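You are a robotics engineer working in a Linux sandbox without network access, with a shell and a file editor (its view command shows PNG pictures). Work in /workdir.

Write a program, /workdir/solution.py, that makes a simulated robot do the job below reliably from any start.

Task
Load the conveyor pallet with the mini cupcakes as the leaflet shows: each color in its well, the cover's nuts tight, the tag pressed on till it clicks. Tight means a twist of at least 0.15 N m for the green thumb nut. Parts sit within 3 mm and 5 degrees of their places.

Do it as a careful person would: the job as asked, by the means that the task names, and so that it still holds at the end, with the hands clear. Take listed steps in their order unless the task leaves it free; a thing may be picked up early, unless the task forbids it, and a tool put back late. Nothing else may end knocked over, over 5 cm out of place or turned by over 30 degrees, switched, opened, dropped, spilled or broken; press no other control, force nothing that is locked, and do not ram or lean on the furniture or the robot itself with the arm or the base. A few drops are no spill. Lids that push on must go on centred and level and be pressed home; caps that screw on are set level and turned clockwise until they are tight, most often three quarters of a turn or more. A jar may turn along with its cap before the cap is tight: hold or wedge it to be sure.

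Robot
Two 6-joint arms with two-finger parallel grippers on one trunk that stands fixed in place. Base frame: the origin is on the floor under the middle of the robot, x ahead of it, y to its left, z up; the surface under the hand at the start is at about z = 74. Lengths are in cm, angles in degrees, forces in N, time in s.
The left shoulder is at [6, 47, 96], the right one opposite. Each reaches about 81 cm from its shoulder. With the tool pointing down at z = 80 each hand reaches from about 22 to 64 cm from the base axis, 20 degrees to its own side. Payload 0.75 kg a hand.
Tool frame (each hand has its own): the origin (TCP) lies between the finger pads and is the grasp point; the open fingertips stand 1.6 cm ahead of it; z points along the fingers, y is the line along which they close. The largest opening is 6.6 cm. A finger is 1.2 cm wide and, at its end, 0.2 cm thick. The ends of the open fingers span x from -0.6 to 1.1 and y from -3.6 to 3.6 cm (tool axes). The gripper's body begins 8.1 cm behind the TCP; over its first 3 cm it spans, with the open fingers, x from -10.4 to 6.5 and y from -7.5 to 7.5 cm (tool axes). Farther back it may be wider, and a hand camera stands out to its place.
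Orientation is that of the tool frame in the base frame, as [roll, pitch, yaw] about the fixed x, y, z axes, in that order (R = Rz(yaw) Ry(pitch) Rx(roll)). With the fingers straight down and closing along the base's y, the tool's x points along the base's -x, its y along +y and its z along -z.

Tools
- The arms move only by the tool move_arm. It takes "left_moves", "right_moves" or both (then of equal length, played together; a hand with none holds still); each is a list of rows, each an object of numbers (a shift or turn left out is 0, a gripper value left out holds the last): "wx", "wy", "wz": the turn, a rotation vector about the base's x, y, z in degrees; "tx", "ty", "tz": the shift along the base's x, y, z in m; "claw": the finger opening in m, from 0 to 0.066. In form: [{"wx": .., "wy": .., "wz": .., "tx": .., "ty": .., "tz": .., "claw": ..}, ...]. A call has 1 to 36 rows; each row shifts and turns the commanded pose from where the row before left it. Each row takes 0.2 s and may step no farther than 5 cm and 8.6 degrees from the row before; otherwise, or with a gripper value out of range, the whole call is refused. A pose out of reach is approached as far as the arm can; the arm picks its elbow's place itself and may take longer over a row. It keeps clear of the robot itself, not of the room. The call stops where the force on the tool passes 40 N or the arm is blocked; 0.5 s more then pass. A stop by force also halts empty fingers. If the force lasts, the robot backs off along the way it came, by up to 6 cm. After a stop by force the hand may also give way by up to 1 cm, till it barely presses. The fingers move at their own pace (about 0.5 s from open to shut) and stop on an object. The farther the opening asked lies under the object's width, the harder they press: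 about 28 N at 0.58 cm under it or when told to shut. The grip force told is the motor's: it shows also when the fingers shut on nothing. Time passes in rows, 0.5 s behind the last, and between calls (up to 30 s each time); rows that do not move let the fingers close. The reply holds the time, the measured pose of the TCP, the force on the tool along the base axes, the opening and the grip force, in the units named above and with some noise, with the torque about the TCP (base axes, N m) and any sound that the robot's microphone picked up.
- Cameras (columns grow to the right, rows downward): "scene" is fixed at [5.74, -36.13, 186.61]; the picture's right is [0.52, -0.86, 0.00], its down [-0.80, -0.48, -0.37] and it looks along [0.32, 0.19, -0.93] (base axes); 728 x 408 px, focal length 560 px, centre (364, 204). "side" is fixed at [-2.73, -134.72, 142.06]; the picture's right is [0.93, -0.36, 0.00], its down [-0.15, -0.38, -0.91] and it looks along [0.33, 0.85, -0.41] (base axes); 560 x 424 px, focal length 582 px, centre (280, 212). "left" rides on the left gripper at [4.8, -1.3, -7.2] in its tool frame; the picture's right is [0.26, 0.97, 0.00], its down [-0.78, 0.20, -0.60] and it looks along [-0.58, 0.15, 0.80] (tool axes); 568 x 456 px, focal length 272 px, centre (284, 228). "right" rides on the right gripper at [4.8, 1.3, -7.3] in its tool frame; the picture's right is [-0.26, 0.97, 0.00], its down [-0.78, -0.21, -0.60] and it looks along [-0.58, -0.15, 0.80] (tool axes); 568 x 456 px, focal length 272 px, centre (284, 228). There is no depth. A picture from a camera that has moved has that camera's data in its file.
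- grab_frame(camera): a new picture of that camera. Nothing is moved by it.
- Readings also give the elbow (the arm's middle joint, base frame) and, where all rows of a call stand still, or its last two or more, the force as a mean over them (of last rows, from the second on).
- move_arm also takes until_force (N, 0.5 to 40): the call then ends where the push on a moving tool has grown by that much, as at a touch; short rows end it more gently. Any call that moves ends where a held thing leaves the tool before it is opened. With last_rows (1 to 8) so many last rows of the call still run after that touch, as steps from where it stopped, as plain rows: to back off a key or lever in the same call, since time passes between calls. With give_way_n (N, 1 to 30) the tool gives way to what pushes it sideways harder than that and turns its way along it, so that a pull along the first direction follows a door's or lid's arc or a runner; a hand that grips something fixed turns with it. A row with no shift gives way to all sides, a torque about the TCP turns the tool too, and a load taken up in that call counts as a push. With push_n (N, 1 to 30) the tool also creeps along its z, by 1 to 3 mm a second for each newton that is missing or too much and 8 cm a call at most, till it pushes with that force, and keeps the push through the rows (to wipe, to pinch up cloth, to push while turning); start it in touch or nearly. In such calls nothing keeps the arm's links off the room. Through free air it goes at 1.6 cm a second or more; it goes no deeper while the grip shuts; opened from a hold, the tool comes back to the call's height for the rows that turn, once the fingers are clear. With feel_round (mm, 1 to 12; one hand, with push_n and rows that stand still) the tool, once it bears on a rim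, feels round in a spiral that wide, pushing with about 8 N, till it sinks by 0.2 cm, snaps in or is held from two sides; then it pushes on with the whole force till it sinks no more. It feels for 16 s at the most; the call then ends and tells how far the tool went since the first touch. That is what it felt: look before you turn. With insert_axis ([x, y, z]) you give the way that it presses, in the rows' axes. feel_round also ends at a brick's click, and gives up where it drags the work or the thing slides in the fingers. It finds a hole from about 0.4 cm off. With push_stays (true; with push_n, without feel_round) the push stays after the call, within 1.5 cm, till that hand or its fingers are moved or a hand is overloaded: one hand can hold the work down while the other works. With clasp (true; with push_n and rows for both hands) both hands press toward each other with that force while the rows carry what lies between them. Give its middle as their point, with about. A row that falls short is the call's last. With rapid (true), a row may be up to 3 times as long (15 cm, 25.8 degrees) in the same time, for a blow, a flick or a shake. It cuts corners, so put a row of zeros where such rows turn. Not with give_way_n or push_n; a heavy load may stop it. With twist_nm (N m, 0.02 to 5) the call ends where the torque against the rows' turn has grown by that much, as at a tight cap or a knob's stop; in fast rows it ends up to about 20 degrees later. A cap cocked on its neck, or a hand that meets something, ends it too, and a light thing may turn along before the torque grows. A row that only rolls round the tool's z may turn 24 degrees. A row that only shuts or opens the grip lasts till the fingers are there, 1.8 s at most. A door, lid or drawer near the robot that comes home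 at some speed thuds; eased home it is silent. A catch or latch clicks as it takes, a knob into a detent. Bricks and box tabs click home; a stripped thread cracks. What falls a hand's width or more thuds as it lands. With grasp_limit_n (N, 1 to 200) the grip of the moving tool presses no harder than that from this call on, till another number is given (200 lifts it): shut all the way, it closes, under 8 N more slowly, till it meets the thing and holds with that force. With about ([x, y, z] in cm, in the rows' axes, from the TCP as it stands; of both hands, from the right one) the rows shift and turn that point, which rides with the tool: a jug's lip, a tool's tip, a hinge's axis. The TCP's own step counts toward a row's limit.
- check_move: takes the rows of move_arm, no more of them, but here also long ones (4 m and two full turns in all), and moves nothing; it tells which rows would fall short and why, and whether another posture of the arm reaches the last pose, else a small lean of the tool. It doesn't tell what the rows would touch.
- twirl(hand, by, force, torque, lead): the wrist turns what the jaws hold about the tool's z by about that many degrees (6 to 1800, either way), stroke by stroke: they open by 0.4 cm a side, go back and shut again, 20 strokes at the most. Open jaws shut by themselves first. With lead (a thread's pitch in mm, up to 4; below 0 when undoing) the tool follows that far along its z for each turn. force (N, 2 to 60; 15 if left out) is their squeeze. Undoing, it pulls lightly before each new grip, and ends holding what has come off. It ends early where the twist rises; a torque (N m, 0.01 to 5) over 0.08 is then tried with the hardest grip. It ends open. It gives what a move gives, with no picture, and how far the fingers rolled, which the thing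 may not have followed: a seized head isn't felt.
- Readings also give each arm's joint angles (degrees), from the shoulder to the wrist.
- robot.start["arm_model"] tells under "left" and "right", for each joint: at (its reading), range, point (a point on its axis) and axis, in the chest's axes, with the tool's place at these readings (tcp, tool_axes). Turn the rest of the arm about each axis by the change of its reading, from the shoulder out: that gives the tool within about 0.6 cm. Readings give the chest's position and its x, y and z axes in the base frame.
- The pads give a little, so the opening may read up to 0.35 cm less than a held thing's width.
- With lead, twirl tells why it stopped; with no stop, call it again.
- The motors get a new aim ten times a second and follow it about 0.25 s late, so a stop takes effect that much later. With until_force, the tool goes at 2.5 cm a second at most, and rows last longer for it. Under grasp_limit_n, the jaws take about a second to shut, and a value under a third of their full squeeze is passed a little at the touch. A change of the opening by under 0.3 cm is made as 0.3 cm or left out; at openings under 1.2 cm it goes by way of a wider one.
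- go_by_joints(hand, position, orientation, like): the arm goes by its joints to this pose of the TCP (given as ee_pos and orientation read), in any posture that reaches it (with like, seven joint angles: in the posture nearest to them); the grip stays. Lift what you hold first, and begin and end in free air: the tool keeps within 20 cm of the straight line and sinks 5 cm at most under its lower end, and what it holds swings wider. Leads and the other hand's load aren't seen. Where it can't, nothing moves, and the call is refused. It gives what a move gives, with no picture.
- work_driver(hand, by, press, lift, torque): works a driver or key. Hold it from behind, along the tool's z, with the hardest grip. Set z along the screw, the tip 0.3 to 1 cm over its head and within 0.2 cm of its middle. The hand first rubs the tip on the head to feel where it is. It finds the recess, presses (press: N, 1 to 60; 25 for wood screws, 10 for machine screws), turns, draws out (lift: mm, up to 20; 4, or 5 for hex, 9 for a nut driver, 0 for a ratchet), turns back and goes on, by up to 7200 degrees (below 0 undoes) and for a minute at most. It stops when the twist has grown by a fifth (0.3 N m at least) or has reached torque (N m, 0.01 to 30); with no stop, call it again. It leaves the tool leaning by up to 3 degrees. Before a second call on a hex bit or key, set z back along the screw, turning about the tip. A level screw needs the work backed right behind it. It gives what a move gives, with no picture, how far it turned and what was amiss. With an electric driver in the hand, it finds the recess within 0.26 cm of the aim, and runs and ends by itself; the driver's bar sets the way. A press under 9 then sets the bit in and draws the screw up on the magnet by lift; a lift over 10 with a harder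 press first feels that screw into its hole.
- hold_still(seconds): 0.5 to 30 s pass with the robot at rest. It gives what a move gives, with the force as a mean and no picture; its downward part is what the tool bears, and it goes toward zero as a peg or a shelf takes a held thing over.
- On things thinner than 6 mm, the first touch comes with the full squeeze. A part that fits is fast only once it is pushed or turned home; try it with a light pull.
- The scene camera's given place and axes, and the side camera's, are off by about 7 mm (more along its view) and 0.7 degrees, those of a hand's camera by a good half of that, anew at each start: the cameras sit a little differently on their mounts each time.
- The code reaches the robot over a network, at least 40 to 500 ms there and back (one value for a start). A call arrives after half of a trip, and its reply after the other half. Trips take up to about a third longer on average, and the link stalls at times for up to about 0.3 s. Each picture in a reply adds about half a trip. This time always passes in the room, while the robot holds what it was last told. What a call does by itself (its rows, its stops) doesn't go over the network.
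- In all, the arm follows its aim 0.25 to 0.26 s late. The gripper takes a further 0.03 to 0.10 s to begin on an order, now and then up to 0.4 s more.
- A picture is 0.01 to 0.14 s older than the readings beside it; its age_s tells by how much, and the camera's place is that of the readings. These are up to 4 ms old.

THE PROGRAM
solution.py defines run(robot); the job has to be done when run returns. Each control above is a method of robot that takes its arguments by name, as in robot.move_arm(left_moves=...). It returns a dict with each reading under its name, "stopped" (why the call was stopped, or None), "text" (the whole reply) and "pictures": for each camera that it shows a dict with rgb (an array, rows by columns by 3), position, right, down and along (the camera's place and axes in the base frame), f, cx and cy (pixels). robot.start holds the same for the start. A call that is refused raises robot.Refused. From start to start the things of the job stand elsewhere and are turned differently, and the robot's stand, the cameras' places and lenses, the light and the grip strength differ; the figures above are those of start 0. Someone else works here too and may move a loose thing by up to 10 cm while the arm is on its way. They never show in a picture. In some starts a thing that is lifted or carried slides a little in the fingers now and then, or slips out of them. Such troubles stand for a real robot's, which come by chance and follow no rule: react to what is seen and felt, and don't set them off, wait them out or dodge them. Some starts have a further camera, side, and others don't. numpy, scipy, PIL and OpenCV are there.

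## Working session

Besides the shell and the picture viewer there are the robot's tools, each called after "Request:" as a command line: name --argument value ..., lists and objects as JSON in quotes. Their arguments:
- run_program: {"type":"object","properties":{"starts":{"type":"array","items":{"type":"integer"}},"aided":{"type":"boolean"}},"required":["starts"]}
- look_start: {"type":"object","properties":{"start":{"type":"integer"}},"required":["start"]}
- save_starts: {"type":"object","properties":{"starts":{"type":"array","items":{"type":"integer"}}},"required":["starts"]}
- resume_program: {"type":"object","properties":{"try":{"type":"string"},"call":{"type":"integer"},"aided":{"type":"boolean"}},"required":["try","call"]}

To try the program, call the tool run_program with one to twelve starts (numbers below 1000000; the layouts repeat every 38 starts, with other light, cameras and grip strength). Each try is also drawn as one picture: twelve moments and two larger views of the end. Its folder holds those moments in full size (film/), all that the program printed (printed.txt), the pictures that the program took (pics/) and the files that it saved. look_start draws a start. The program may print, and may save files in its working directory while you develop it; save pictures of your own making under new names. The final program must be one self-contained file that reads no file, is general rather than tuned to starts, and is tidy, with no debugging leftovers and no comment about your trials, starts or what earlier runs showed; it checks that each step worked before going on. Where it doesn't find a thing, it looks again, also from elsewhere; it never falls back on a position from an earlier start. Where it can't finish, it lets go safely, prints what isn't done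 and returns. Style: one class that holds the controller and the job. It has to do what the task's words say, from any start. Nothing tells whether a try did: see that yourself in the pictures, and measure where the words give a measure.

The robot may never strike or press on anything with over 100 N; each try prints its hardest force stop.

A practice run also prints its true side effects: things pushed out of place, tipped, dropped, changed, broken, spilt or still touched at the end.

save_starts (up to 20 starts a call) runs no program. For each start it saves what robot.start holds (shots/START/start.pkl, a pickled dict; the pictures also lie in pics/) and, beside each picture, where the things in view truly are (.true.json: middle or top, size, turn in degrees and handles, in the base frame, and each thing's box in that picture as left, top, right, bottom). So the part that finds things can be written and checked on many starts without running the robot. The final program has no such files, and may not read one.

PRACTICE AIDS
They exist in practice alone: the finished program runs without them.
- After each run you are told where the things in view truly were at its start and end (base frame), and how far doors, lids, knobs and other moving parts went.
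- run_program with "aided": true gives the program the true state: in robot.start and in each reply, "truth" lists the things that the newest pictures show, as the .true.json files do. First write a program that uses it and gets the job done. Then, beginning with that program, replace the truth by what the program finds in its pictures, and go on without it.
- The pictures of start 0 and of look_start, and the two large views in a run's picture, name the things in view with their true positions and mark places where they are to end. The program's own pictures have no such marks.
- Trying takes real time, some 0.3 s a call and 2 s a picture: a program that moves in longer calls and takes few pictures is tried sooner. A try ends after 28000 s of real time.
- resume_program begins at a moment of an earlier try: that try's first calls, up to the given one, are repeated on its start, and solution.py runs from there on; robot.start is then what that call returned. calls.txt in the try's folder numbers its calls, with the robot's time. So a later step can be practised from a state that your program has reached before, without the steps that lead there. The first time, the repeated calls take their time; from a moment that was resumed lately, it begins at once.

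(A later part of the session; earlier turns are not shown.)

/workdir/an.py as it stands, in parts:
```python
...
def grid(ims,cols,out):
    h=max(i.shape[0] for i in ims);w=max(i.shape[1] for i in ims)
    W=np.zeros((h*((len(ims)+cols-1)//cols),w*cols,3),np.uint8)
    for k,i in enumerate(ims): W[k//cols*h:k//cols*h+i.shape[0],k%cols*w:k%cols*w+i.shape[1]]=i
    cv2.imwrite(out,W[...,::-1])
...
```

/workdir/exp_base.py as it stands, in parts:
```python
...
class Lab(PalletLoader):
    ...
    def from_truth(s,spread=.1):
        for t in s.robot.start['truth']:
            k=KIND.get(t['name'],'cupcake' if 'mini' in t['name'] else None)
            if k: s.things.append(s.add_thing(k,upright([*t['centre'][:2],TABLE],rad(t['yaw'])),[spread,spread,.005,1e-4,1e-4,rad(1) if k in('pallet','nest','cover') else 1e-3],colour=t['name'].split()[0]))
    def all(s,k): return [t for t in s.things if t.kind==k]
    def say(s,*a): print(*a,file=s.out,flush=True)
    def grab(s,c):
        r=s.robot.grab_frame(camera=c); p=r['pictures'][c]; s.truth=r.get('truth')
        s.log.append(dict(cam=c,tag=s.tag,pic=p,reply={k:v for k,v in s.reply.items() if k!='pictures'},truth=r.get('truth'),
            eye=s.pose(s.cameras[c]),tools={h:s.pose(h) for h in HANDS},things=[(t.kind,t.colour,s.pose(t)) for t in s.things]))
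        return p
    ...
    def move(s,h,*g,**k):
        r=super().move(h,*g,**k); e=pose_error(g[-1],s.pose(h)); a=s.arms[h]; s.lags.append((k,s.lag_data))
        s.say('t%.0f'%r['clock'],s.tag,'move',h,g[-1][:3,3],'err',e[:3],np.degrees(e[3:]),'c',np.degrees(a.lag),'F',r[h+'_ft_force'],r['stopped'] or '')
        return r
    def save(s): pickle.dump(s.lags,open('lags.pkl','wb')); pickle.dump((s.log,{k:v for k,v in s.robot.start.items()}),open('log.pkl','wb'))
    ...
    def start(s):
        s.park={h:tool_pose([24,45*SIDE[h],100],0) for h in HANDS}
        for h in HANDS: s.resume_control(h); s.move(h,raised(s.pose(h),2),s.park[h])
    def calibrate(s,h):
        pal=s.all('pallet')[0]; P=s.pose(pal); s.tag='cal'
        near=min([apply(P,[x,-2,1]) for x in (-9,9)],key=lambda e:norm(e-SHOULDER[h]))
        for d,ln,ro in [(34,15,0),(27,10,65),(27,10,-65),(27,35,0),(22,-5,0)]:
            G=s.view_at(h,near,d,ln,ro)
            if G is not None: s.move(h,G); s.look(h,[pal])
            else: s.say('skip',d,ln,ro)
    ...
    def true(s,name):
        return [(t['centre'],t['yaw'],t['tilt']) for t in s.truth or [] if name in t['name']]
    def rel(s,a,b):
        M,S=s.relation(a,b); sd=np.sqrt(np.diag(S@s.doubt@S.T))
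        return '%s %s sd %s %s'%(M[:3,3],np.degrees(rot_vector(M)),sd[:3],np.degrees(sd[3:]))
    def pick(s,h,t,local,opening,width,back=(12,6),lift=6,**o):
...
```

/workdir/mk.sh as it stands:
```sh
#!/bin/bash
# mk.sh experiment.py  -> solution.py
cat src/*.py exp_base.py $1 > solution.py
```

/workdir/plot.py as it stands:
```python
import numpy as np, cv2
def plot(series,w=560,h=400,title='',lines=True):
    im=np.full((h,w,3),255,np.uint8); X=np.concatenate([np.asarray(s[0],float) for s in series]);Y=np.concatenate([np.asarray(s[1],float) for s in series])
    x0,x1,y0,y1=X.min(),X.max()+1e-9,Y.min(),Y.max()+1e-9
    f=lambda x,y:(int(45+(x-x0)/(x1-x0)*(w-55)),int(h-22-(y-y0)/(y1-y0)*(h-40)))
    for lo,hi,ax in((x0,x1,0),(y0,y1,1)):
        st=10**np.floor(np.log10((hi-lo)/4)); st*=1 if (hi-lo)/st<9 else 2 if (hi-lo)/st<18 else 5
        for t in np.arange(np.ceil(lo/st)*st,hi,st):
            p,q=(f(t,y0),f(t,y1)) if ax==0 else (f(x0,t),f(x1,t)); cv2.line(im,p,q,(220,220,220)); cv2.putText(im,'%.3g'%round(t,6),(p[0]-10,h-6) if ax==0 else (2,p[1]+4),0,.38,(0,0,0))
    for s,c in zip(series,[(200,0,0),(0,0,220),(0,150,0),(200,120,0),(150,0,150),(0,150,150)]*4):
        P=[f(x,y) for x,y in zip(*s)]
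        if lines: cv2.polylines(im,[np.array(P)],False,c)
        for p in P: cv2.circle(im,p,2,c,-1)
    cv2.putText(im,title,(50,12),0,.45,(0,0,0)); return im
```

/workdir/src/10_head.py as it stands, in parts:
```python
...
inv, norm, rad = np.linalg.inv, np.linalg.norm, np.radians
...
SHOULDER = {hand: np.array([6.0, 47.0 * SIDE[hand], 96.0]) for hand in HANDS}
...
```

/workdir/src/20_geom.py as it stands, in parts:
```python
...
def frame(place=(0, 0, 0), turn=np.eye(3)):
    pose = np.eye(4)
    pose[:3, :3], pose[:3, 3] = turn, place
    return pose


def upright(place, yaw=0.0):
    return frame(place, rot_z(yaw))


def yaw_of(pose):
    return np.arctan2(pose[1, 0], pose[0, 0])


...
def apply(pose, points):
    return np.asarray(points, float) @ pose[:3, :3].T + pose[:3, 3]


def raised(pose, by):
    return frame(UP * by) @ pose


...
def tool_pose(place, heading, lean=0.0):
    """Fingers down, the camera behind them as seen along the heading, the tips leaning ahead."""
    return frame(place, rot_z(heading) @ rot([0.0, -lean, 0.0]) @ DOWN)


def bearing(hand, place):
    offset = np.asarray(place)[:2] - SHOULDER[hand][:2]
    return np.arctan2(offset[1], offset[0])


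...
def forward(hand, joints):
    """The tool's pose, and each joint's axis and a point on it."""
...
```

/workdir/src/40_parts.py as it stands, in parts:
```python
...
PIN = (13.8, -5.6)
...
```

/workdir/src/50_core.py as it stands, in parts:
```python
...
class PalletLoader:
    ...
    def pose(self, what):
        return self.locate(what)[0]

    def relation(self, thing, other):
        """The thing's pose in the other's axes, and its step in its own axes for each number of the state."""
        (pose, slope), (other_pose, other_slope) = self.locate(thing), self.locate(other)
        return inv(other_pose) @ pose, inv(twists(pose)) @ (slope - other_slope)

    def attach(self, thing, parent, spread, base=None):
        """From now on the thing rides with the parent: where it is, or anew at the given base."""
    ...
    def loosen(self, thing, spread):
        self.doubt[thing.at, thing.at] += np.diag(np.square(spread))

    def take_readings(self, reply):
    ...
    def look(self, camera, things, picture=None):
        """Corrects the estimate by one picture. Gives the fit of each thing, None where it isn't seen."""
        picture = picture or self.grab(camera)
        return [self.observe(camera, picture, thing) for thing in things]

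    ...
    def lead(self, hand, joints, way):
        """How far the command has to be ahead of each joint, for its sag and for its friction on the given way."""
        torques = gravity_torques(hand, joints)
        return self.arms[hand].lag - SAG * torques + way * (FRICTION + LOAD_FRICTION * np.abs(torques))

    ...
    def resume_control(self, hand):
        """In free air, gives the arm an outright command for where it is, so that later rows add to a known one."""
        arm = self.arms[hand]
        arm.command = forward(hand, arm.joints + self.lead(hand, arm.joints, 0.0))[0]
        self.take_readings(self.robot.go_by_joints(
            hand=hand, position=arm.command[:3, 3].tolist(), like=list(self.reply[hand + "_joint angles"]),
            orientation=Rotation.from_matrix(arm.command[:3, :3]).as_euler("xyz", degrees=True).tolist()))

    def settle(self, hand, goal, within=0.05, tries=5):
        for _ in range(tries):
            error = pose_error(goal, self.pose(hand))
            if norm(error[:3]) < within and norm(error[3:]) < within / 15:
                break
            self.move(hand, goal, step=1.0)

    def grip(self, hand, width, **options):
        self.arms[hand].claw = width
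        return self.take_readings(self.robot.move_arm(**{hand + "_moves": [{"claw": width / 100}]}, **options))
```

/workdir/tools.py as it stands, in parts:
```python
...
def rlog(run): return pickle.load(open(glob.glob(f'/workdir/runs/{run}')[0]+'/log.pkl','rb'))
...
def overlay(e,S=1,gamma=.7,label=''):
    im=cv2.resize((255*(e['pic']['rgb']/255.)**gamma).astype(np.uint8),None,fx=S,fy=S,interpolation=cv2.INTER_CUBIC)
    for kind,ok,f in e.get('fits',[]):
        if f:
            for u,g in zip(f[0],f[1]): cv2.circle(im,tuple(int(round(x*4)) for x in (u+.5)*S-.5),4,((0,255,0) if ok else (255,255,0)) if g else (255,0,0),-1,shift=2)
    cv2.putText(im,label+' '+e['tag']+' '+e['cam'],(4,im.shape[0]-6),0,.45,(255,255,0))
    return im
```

View /workdir/runs/012_start7/film.png

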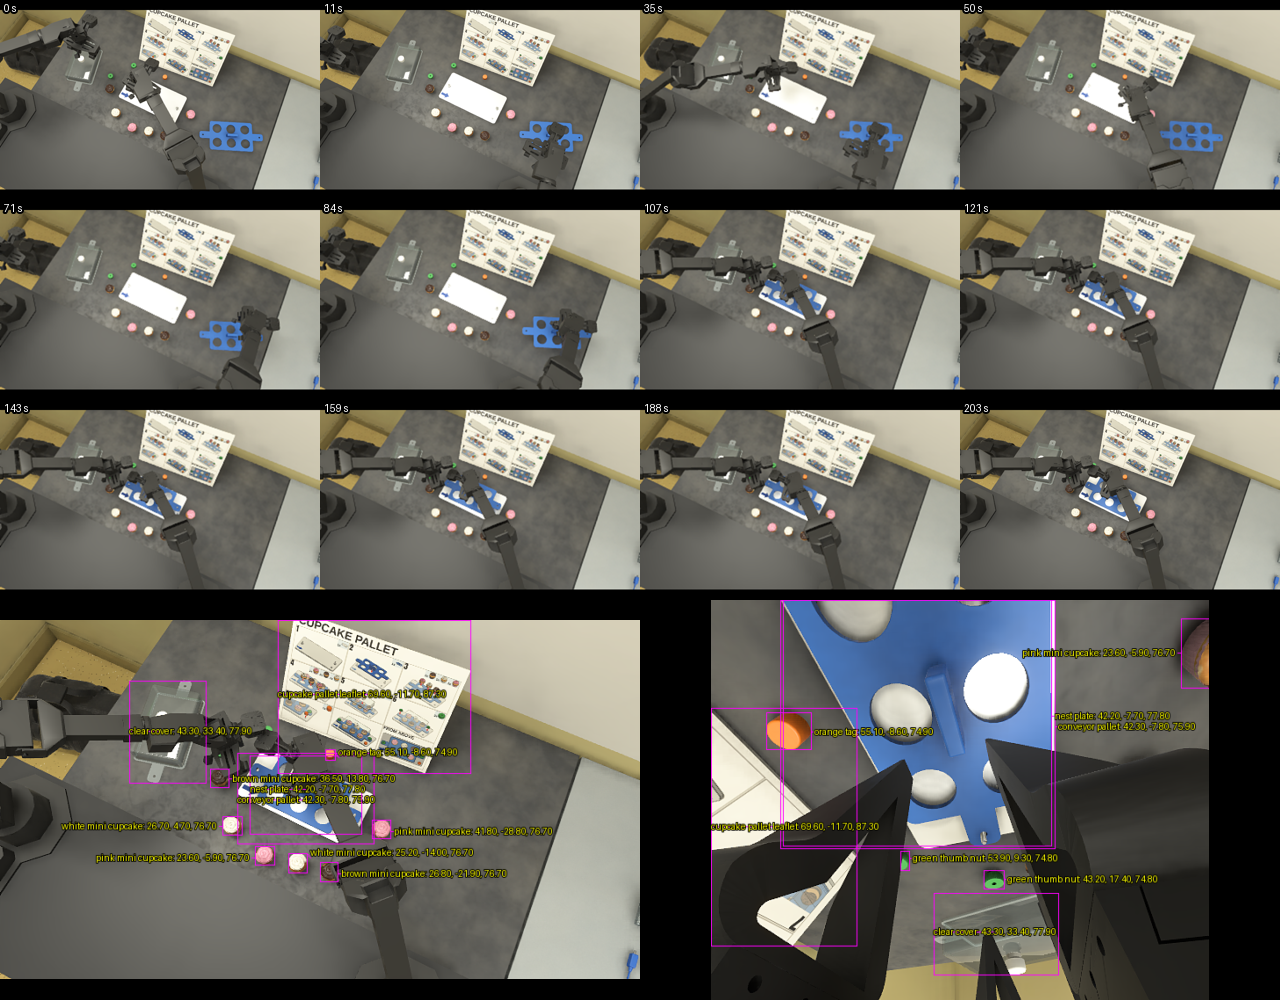

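```bash
cd /workdir; cat > c2.py <<'E'
from tools import *
log,st=rlog('012_start24')
idx=[i for i,e in enumerate(log) if e['tag'] in('carry','try 0 0 0','pick nest')]
print([(i,log[i]['tag'],log[i]['cam']) for i in idx])
c=[i for i in idx if log[i]['tag']=='carry']
grid([overlay(log[i],1,1) for i in [c[0]-1]+c+[c[-1]+1,len(log)-2]],3,'v/a.png')
E
python c2.py
```

```text
[(11, 'pick nest', 'right'), (12, 'pick nest', 'right'), (13, 'pick nest', 'right'), (14, 'pick nest', 'right'), (15, 'pick nest', 'right'), (16, 'carry', 'right'), (17, 'carry', 'right'), (18, 'carry', 'left'), (19, 'try 0 0 0', 'right'), (20, 'try 0 0 0', 'left'), (21, 'try 0 0 0', 'right'), (22, 'try 0 0 0', 'left'), (51, 'try 0 0 0', 'right'), (52, 'try 0 0 0', 'left'), (53, 'try 0 0 0', 'right'), (54, 'try 0 0 0', 'left'), (55, 'try 0 0 0', 'left'), (56, 'try 0 0 0', 'right')]
```

View /workdir/v/a.png

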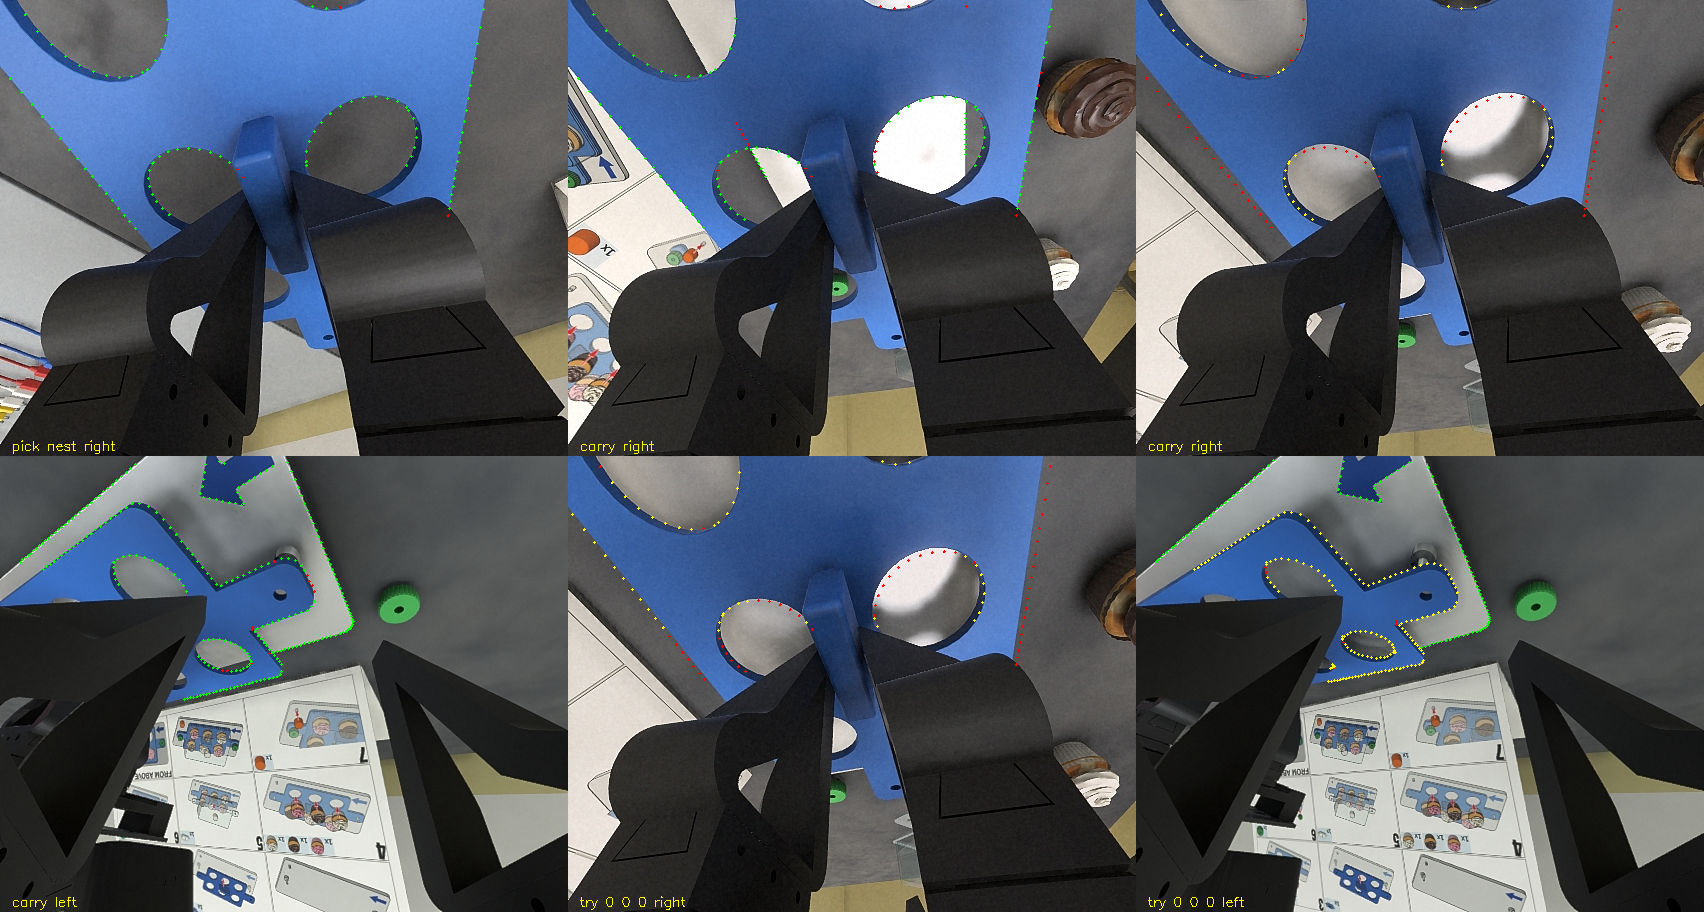

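```bash
cd /workdir; cat > e5.py <<'E'

def run(robot):
    s=Lab(robot); s.from_truth(.1)
    def txt(r): s.say('TEXT',' | '.join(l for l in r['text'].split('\n') if not any(k in l for k in ('left_','chest','elbow','joint'))))
    try:
        s.start(); pal=s.all('pallet')[0]; s.tag='scene'; s.look('scene',[pal])
        h='right'; s.calibrate(h)
        nut=min(s.all('nut'),key=lambda t:norm(s.pose(t)[:3,3]-SHOULDER[h])); tag=s.all('tag')[0]
        def local(t,z): return inv(upright([0,0,0],yaw_of(s.pose(t))))@tool_pose([0,0,z],bearing(h,s.pose(t)[:3,3]))@frame([-.3,0,0])
        def over(t,x,y,z,hd):
            M=tool_pose([0,0,0],hd); return frame(apply(s.pose(pal),[x,y,z])-apply(M,s.relation(t,h)[0][:3,3]),M[:3,:3])
        s.pick(h,nut,local(nut,1.75),4.4,0,lift=8)
        G=lambda z,dx=0,dy=0:over(nut,13.7+dx,dy,z,np.pi/2)
        s.tag='nut'; s.move(h,G(9)); s.look(h,[pal,nut]); s.move(h,G(4.2),step=1.5); s.look(h,[pal,nut]); s.settle(h,G(4.2),.05,4); s.look(h,[pal,nut]); s.say('ABOVE',s.rel(nut,pal))
        s.move(h,G(3.0),step=.4,free=False); s.loosen(nut,[.1,.1,.1,.02,.02,.01]); s.look(h,[pal,nut]); s.say('BELOW',s.rel(nut,pal),s.true('nut'))
        for k in range(6):
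            r=s.take_readings(robot.twirl(hand=h,by=360,lead=1.0,force=15,torque=.2)); txt(r); s.grab(h); s.say('TW',s.pose(h)[:3,3],s.true('nut'))
            if 'tight' in r['text'] or r['stopped']: break
        s.attach(nut,pal,[.1,.1,.1,.01,.01,.01])
        s.arms[h].command=forward(h,s.arms[h].joints+s.lead(h,s.arms[h].joints,0.))[0]
        s.move(h,raised(s.pose(h),8)); s.resume_control(h); s.look(h,[pal,nut]); s.say('NUT',s.rel(nut,pal),s.true('nut'))
        s.pick(h,tag,local(tag,1.9),4.2,0,lift=8)
        G=lambda z,dx=0,dy=0:over(tag,PIN[0]+dx,PIN[1]+dy,z,rad(45))
        s.tag='tag'; s.move(h,G(8)); s.look(h,[pal,tag]); s.move(h,G(2.4),step=1.5); s.look(h,[pal,tag]); s.settle(h,G(2.4),.05,4); s.look(h,[pal,tag]); s.say('ABOVE',s.rel(tag,pal))
        for z in (1.4,.8,0,-1,-2,-3):
            r=s.move(h,G(z),step=.4,free=False); txt(r); s.loosen(tag,[.1,.1,.1,.02,.02,.01]); s.look(h,[pal,tag]); s.say('BELOW',z,s.rel(tag,pal),s.true('tag'))
            if 'click' in r['text']: break
        s.move(h,G(1.),step=.4,free=False); s.grip(h,4.2); s.attach(tag,pal,[.1,.1,.1,.01,.01,.01]); s.move(h,raised(s.pose(h),8)); s.look(h,[pal,tag]); s.say('TAG',s.rel(tag,pal),s.true('tag'))
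    finally: s.save()
E
./mk.sh e5.py
```

```text
(no output)
```

Request:
run_program --starts '[9]' --aided true

```text
start 9: the program ran to its end; ended at 305 s after 81 calls; force stops 2, the hardest at 46 N; side effects: none; picture: runs/013_start9/film.png
truly, at the start (base frame, cm): conveyor pallet middle [49.7, -7.8, 75.9], turned -94.0 degrees; nest plate middle [48.0, -44.2, 75.8], turned 13.0 degrees; pink mini cupcake middle [27.1, -27.2, 76.7], turned 177.0 degrees; white mini cupcake middle [30.8, 12.9, 76.7], turned -68.0 degrees; brown mini cupcake middle [33.2, -4.8, 76.7], turned -1.0 degrees; white mini cupcake middle [35.5, -11.6, 76.7], turned 24.0 degrees; brown mini cupcake middle [28.5, 2.6, 76.7], turned -38.0 degrees; pink mini cupcake middle [26.8, -20.1, 76.7], turned -85.0 degrees; clear cover middle [39.0, 33.7, 77.9], turned 157.0 degrees; green thumb nut middle [28.2, -13.9, 74.8], turned -113.0 degrees; green thumb nut middle [47.2, 14.5, 74.8], turned -149.0 degrees; orange tag middle [41.5, -30.1, 74.9], turned 151.0 degrees; cupcake pallet leaflet middle [73.3, -8.1, 87.3], turned -97.0 degrees
truly, at the end (base frame, cm): conveyor pallet middle [49.5, -7.9, 75.9], turned -95.0 degrees; nest plate middle [48.0, -44.2, 75.8], turned 13.0 degrees; pink mini cupcake middle [27.1, -27.2, 76.7], turned 177.0 degrees; white mini cupcake middle [30.8, 12.9, 76.7], turned -68.0 degrees; brown mini cupcake middle [33.2, -4.8, 76.7], turned -1.0 degrees; white mini cupcake middle [35.5, -11.6, 76.7], turned 24.0 degrees; brown mini cupcake middle [28.5, 2.6, 76.7], turned -38.0 degrees; pink mini cupcake middle [26.8, -20.1, 76.7], turned -85.0 degrees; clear cover middle [39.0, 33.7, 77.9], turned 157.0 degrees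; green thumb nut middle [48.3, -21.6, 78.3], turned 142.0 degrees; green thumb nut middle [47.2, 14.5, 74.8], turned -149.0 degrees; orange tag middle [42.7, -21.2, 76.1], turned 165.0 degrees; cupcake pallet leaflet middle [73.3, -8.1, 87.3], turned -97.0 degrees
```

```bash
cd /workdir; grep -E "grasp|grip |rel |ABOVE|BELOW|END|skip|BAD|TEXT|TW|NUT|TAG" runs/013_start9/log.txt | cut -c1-700
```

```text
rel before [0.25 0.01 1.68] [179.16 -17.29   0.19] sd [0.09 0.09 0.2 ] [0.14 0.28 0.58]
grip 2.63 32.7 
rel shut [ 0.28 -0.02  1.69] [-179.14   17.25    0.59] sd [0.09 0.09 0.2 ] [1.14 1.15 1.81]
rel up [0.23 0.01 1.68] [178.99 -17.23  -1.55] sd [0.09 0.09 0.2 ] [1.57 1.53 2.15] [([28.1, -14.0, 82.8], -113.0, 0), ([47.2, 14.5, 74.8], -149.0, 0)]
ABOVE [13.74 -0.01  4.16] [-0.55 -2.23 15.34] sd [0.04 0.04 0.05] [1.5  1.39 2.09]
BELOW [13.65 -0.02  3.39] [-0.68 -2.23 15.33] sd [0.06 0.05 0.08] [1.82 1.69 2.17] [([48.7, -21.5, 78.4], -82.0, 0), ([47.2, 14.5, 74.8], -149.0, 0)]
TEXT clock: 139.3 | right_ee_pos: [48.96, -21.67, 77.99] | right_orientation: [179.3, 0.6, 140.1] | right_ft_force: [3.8, 1.1, 0.6] | right_mean force: [4.09, 2.66, 0.66] | right_moment: [0.01, 0.08, -0.05] | right_grip_width: 6.6 | right_grasp_force: 0.1 | fingers rolled: 281.0 | strokes: 4
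TW [ 48.87 -21.98  78.01] [([48.7, -21.5, 78.3], -8.0, 0), ([47.2, 14.5, 74.8], -149.0, 0)]
TEXT clock: 239.7 | right_ee_pos: [48.7, -21.42, 76.9] | right_orientation: [-179.8, 0.6, 38.6] | right_ft_force: [-0.5, 0.1, -0.3] | right_mean force: [0.46, -0.1, 0.02] | right_moment: [0.05, -0.06, 0.27] | right_grip_width: 6.58 | right_grasp_force: 0.0 | fingers rolled: 200.0 | strokes: 5 | stopped: the twist at the wrist rose to the torque asked for
TW [ 48.6  -21.72  76.93] [([48.6, -21.6, 78.3], 142.0, 0), ([47.2, 14.5, 74.8], -149.0, 0)]
   see right nut BAD part 0.20 len 32 surprise 1.0 rms 0.89 bias 0.03
NUT [13.62  0.1   1.  ] [  2.05   0.47 136.84] sd [0.14 0.13 0.14] [1.92 1.81 2.24] [([48.6, -21.6, 78.3], 142.0, 0), ([47.2, 14.5, 74.8], -149.0, 0)]
rel before [ 0.31 -0.07  2.  ] [-160.07  -82.13    0.15] sd [0.05 0.04 0.16] [0.18 0.17 0.57]
grip 2.27 33.2 
rel shut [ 0.28 -0.03  2.03] [-159.89  -81.97   -0.  ] sd [0.05 0.05 0.16] [1.06 1.12 1.81]
rel up [ 0.22 -0.04  2.07] [-159.91  -81.92   -0.42] sd [0.05 0.05 0.17] [1.36 1.51 2.14] [([41.7, -30.0, 82.8], 152.0, 0)]
ABOVE [13.9  -5.54  2.4 ] [  0.61   1.25 -94.72] sd [0.02 0.02 0.06] [1.09 1.34 2.07]
TEXT clock: 283.4 | right_ee_pos: [43.16, -20.87, 77.61] | right_orientation: [-178.4, 0.2, -128.0] | right_ft_force: [-1.7, -2.1, -0.9] | right_moment: [0.02, -0.1, -0.01] | right_grip_width: 2.27 | right_grasp_force: 33.0
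BELOW 1.4 [13.78 -5.64  1.37] [ -0.14   1.4  -95.24] sd [0.04 0.03 0.08] [1.41 1.66 2.14] [([43.0, -21.3, 76.5], 171.0, 0)]
TEXT clock: 285.9 | right_ee_pos: [43.24, -20.85, 77.29] | right_orientation: [-178.5, 0.4, -127.8] | right_ft_force: [-5.9, -3.3, 2.8] | right_moment: [-0.02, -0.07, 0.01] | right_grip_width: 2.27 | right_grasp_force: 33.1
BELOW 0.8 [13.75 -5.54  1.04] [ -0.29   1.68 -95.05] sd [0.04 0.03 0.09] [1.57 1.92 2.22] [([43.1, -21.2, 76.2], 171.0, 0)]
TEXT clock: 288.8 | right_ee_pos: [43.29, -20.83, 77.24] | right_orientation: [-178.5, 0.6, -127.8] | right_ft_force: [-8.7, -6.1, 15.8] | right_moment: [-0.13, 0.08, -0.03] | right_grip_width: 2.27 | right_grasp_force: 33.1
BELOW 0 [13.73 -5.51  1.  ] [ -0.7    1.82 -95.06] sd [0.04 0.03 0.09] [1.67 2.09 2.29] [([43.1, -21.2, 76.2], 170.0, 1)]
TEXT clock: 292.4 | right_ee_pos: [43.36, -20.71, 76.73] | right_orientation: [-178.4, 0.9, -127.7] | right_ft_force: [-9.9, -6.7, 21.3] | right_moment: [0.0, 0.34, 0.07] | right_grip_width: 2.22 | right_grasp_force: 33.0 | heard: snap
   see right tag BAD
BELOW -1 [13.6  -5.44  0.49] [ -0.65   2.18 -94.96] sd [0.11 0.11 0.14] [2.02 2.39 2.36] [([43.0, -21.2, 76.1], 166.0, 0)]
TEXT clock: 295.5 | right_ee_pos: [43.34, -20.7, 76.75] | right_orientation: [-178.5, 0.9, -127.8] | right_ft_force: [-2.0, -0.5, 2.9] | right_moment: [-0.14, -0.09, 0.0] | right_grip_width: 2.22 | right_grasp_force: 33.4 | stops so far: 1, the hardest at 46 N | stopped in row 9 (right hand): the force on the tool passed its limit at 46 N (the readings are from after the stop); the commanded pose is now the measured one
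   see right tag BAD
BELOW -2 [13.6  -5.46  0.51] [ -0.7    2.18 -95.03] sd [0.15 0.15 0.17] [2.32 2.65 2.43] [([43.0, -21.2, 76.1], 166.0, 0)]
TEXT clock: 298.6 | right_ee_pos: [43.33, -20.71, 76.75] | right_orientation: [-178.5, 1.0, -127.8] | right_ft_force: [-0.7, -0.6, 1.6] | right_moment: [-0.25, -0.07, -0.02] | right_grip_width: 2.21 | right_grasp_force: 32.8 | stops so far: 2, the hardest at 46 N | stopped in row 8 (right hand): the force on the tool passed its limit at 40 N (the readings are from after the stop); the commanded pose is now the measured one
   see right tag BAD
BELOW -3 [13.6  -5.46  0.52] [ -0.75   2.25 -95.05] sd [0.18 0.18 0.2 ] [2.59 2.88 2.49] [([43.0, -21.2, 76.1], 166.0, 0)]
TAG [13.73 -5.59  0.57] [ -0.53   1.37 -94.43] sd [0.07 0.06 0.19] [2.11 2.51 2.55] [([42.7, -21.2, 76.1], 165.0, 0)]
```

```bash
cd /workdir; cat > c2.py <<'E'
from tools import *
log,st=rlog('013_start9')
print([(i,e['tag']) for i,e in enumerate(log)])
grid([overlay(log[i],1,.8,str(i)) for i in [9,11,12,14,15,16,17,25,len(log)-1]],3,'v/a.png')
E
python c2.py; grep -E "nut move|tag move" runs/013_start9/log.txt | cut -c1-200; tail -30 runs/013_start9/calls.txt | cut -c1-200
```

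```text
[(0, 'scene'), (1, 'cal'), (2, 'cal'), (3, 'cal'), (4, 'cal'), (5, 'cal'), (6, 'pick nut'), (7, 'pick nut'), (8, 'pick nut'), (9, 'pick nut'), (10, 'pick nut'), (11, 'nut'), (12, 'nut'), (13, 'nut'), (14, 'nut'), (15, 'nut'), (16, 'nut'), (17, 'nut'), (18, 'pick tag'), (19, 'pick tag'), (20, 'pick tag'), (21, 'pick tag'), (22, 'pick tag'), (23, 'tag'), (24, 'tag'), (25, 'tag'), (26, 'tag'), (27, 'tag'), (28, 'tag'), (29, 'tag'), (30, 'tag'), (31, 'tag'), (32, 'tag')]
t41 pick nut move right [ 28.37 -13.65  87.75] err [ 0.12 -0.22  0.01] [-0.16 -0.04 -0.21] c [-0.09  0.    0.03  0.17  0.08 -0.21] F [3.7, 6.3, -0.6] 
t45 pick nut move right [ 28.35 -13.62  81.75] err [ 0.04  0.03 -0.07] [ 0.25 -0.34 -0.03] c [-0.07 -0.02  0.12  0.1  -0.13 -0.15] F [-1.0, -1.4, -0.3] 
t48 pick nut move right [ 28.34 -13.62  75.75] err [-0.01  0.06  0.07] [ 0.1  -0.06  0.16] c [-0.06 -0.05  0.12  0.1  -0.13 -0.18] F [-2.0, -2.4, -0.6] 
t54 pick nut move right [ 28.39 -13.56  83.69] err [0.16 0.15 0.03] [ 0.28 -0.21 -0.21] c [-0.06 -0.01  0.03  0.1  -0.21 -0.13] F [-2.7, -5.5, -1.1] 
t58 nut move right [ 48.65 -21.28  84.68] err [-0.03  0.03  0.05] [-0.02  0.11  0.05] c [-0.05 -0.01 -0.01  0.12 -0.13 -0.14] F [1.4, 1.1, -1.0] 
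t61 nut move right [ 48.62 -21.29  79.94] err [-0.01  0.01 -0.15] [-0.13 -0.04  0.  ] c [-0.05  0.05 -0.    0.07 -0.18 -0.09] F [-3.3, -1.7, -0.4] 
t63 nut move right [ 48.61 -21.32  80.  ] err [-0.13 -0.05 -0.1 ] [-0.22  0.35 -0.11] c [-0.05  0.09 -0.    0.07 -0.08 -0.04] F [1.5, 1.1, -2.4] 
t65 nut move right [ 48.61 -21.32  80.  ] err [-0.01 -0.05 -0.09] [-0.2   0.03  0.09] c [-0.05  0.12 -0.    0.07 -0.07 -0.03] F [0.0, 0.1, -0.2] 
t66 nut move right [ 48.61 -21.32  80.  ] err [-0.04  0.03 -0.07] [ 0.02  0.14 -0.09] c [-0.05  0.16 -0.    0.1  -0.07 -0.03] F [1.8, 1.9, -0.6] 
t68 nut move right [ 48.61 -21.32  80.  ] err [ 0.01  0.05 -0.01] [ 0.05  0.01 -0.02] c [-0.05  0.18 -0.03  0.12 -0.06 -0.02] F [-2.0, -1.5, -0.9] 
t71 nut move right [ 48.6  -21.34  78.84] err [ 0.02  0.01 -0.45] [ 0.1  -0.23  0.02] c [-0.05  0.18 -0.03  0.12 -0.06 -0.02] F [-3.4, -1.4, 6.0] 
t243 nut move right [ 48.6  -21.72  84.93] err [0.17 0.06 0.39] [ 0.24 -0.41 -0.37] c [-0.05  0.07 -0.12  0.13 -0.03  0.09] F [-2.0, -2.6, -1.5] 
t254 pick tag move right [ 41.77 -29.97  87.9 ] err [-0.02  0.05 -0.15] [ 0.03 -0.09  0.09] c [-0.03  0.1  -0.05  0.11 -0.13  0.11] F [-2.6, -1.7, -0.9] 
t258 pick tag move right [ 41.76 -30.01  81.9 ] err [ 0.04 -0.02 -0.05] [0.   0.07 0.13] c [-0.05  0.15 -0.08  0.13 -0.13  0.03] F [-1.5, -1.0, -1.4] 
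t262 pick tag move right [ 41.76 -30.01  75.9 ] err [ 0.05 -0.02 -0.07] [-0.06  0.05  0.11] c [-0.07  0.21 -0.13  0.13 -0.11 -0.02] F [-0.8, -0.3, -0.8] 
t267 pick tag move right [ 41.75 -29.94  84.01] err [-0.04 -0.12  0.12] [-0.16 -0.21 -0.16] c [-0.07  0.09 -0.04  0.13 -0.13 -0.02] F [0.8, 2.0, -0.6] 
t270 tag move right [ 43.13 -21.02  84.07] err [ 0.1  -0.16  0.01] [ 0.08 -0.21 -0.06] c [-0.15  0.05  0.05  0.1  -0.24 -0.06] F [-2.8, -1.0, -0.9] 
t273 tag move right [ 43.1  -21.07  78.48] err [-0.16  0.01  0.01] [-0.04  0.2   0.03] c [-0.12  0.01  0.11  0.14 -0.2  -0.05] F [3.5, 2.7, -1.2] 
t275 tag move right [ 43.1  -21.08  78.44] err [0.14 0.09 0.05] [-0.03 -0.22  0.19] c [-0.1   0.05 -0.01  0.07 -0.2  -0.05] F [-2.8, -2.0, -0.8] 
t277 tag move right [ 43.1  -21.08  78.44] err [ 0.03  0.03 -0.04] [-0.07 -0.07 -0.24] c [-0.08  0.09 -0.04  0.03 -0.2  -0.05] F [-1.4, -2.0, -0.5] 
t279 tag move right [ 43.1  -21.08  78.44] err [-0.01  0.02 -0.05] [-0.08  0.03 -0.21] c [-0.06  0.12 -0.07  0.01 -0.2   0.05] F [-2.6, -1.9, -1.3] 
t280 tag move right [ 43.1  -21.08  78.44] err [-0.03  0.1  -0.01] [ 0.2   0.04 -0.21] c [-0.05  0.12 -0.07  0.09 -0.23  0.08] F [0.3, 0.8, -0.9] 
t283 tag move right [ 43.1  -21.09  77.42] err [ 0.   -0.01  0.03] [ 0.2  -0.09  0.35] c [-0.05  0.12 -0.07  0.09 -0.23  0.08] F [-1.7, -2.1, -0.9] 
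t286 tag move right [ 43.13 -21.1   76.82] err [-0.04 -0.04 -0.25] [-0.02  0.01  0.15] c [-0.05  0.12 -0.07  0.09 -0.23  0.08] F [-5.9, -3.3, 2.8] 
t289 tag move right [ 43.11 -21.11  76.03] err [-0.12 -0.06 -0.99] [-0.16  0.09  0.16] c [-0.05  0.12 -0.07  0.09 -0.23  0.08] F [-8.7, -6.1, 15.8] 
t292 tag move right [ 43.13 -21.11  75.02] err [-0.17 -0.18 -1.48] [-0.32  0.34  0.08] c [-0.05  0.12 -0.07  0.09 -0.23  0.08] F [-9.9, -6.7, 21.3] 
t296 tag move right [ 43.13 -21.11  74.01] err [-0.14 -0.18 -2.51] [-0.36  0.32  0.12] c [-0.05  0.12 -0.07  0.09 -0.23  0.08] F [-2.0, -0.5, 2.9] stopped in row 9 (right hand): the force on the tool 
t299 tag move right [ 43.13 -21.11  73.01] err [-0.13 -0.17 -3.51] [-0.42  0.35  0.14] c [-0.05  0.12 -0.07  0.09 -0.23  0.08] F [-0.7, -0.6, 1.6] stopped in row 8 (right hand): the force on the tool 
t301 tag move right [ 43.13 -21.11  77.  ] err [ 0.16 -0.19  0.43] [-0.03 -0.16 -0.15] c [-0.05  0.12 -0.07  0.09 -0.23  0.08] F [2.2, 2.5, -6.4] 
t305 tag move right [ 42.96 -21.    84.56] err [0.13 0.12 0.14] [ 0.14 -0.12 -0.14] c [-0.05  0.14 -0.2   0.09 -0.18  0.08] F [0.5, 1.1, -0.4] 
52 261.9 s grab_frame
53 263.4 s move_arm
54 263.8 s grab_frame
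55 266.9 s move_arm
56 267.3 s grab_frame
57 269.8 s move_arm
58 270.2 s grab_frame
59 273.0 s move_arm
60 273.4 s grab_frame
61 275.4 s move_arm
62 277.0 s move_arm
63 278.7 s move_arm
64 280.4 s move_arm
65 280.8 s grab_frame
66 283.4 s move_arm
67 283.7 s grab_frame
68 285.9 s move_arm
69 286.3 s grab_frame
70 288.8 s move_arm
71 289.2 s grab_frame
72 292.4 s move_arm
73 292.8 s grab_frame
74 295.5 s move_arm
75 295.9 s grab_frame
76 298.6 s move_arm
77 298.9 s grab_frame
78 301.1 s move_arm
79 302.4 s move_arm
80 304.7 s move_arm
81 305.0 s grab_frame
```

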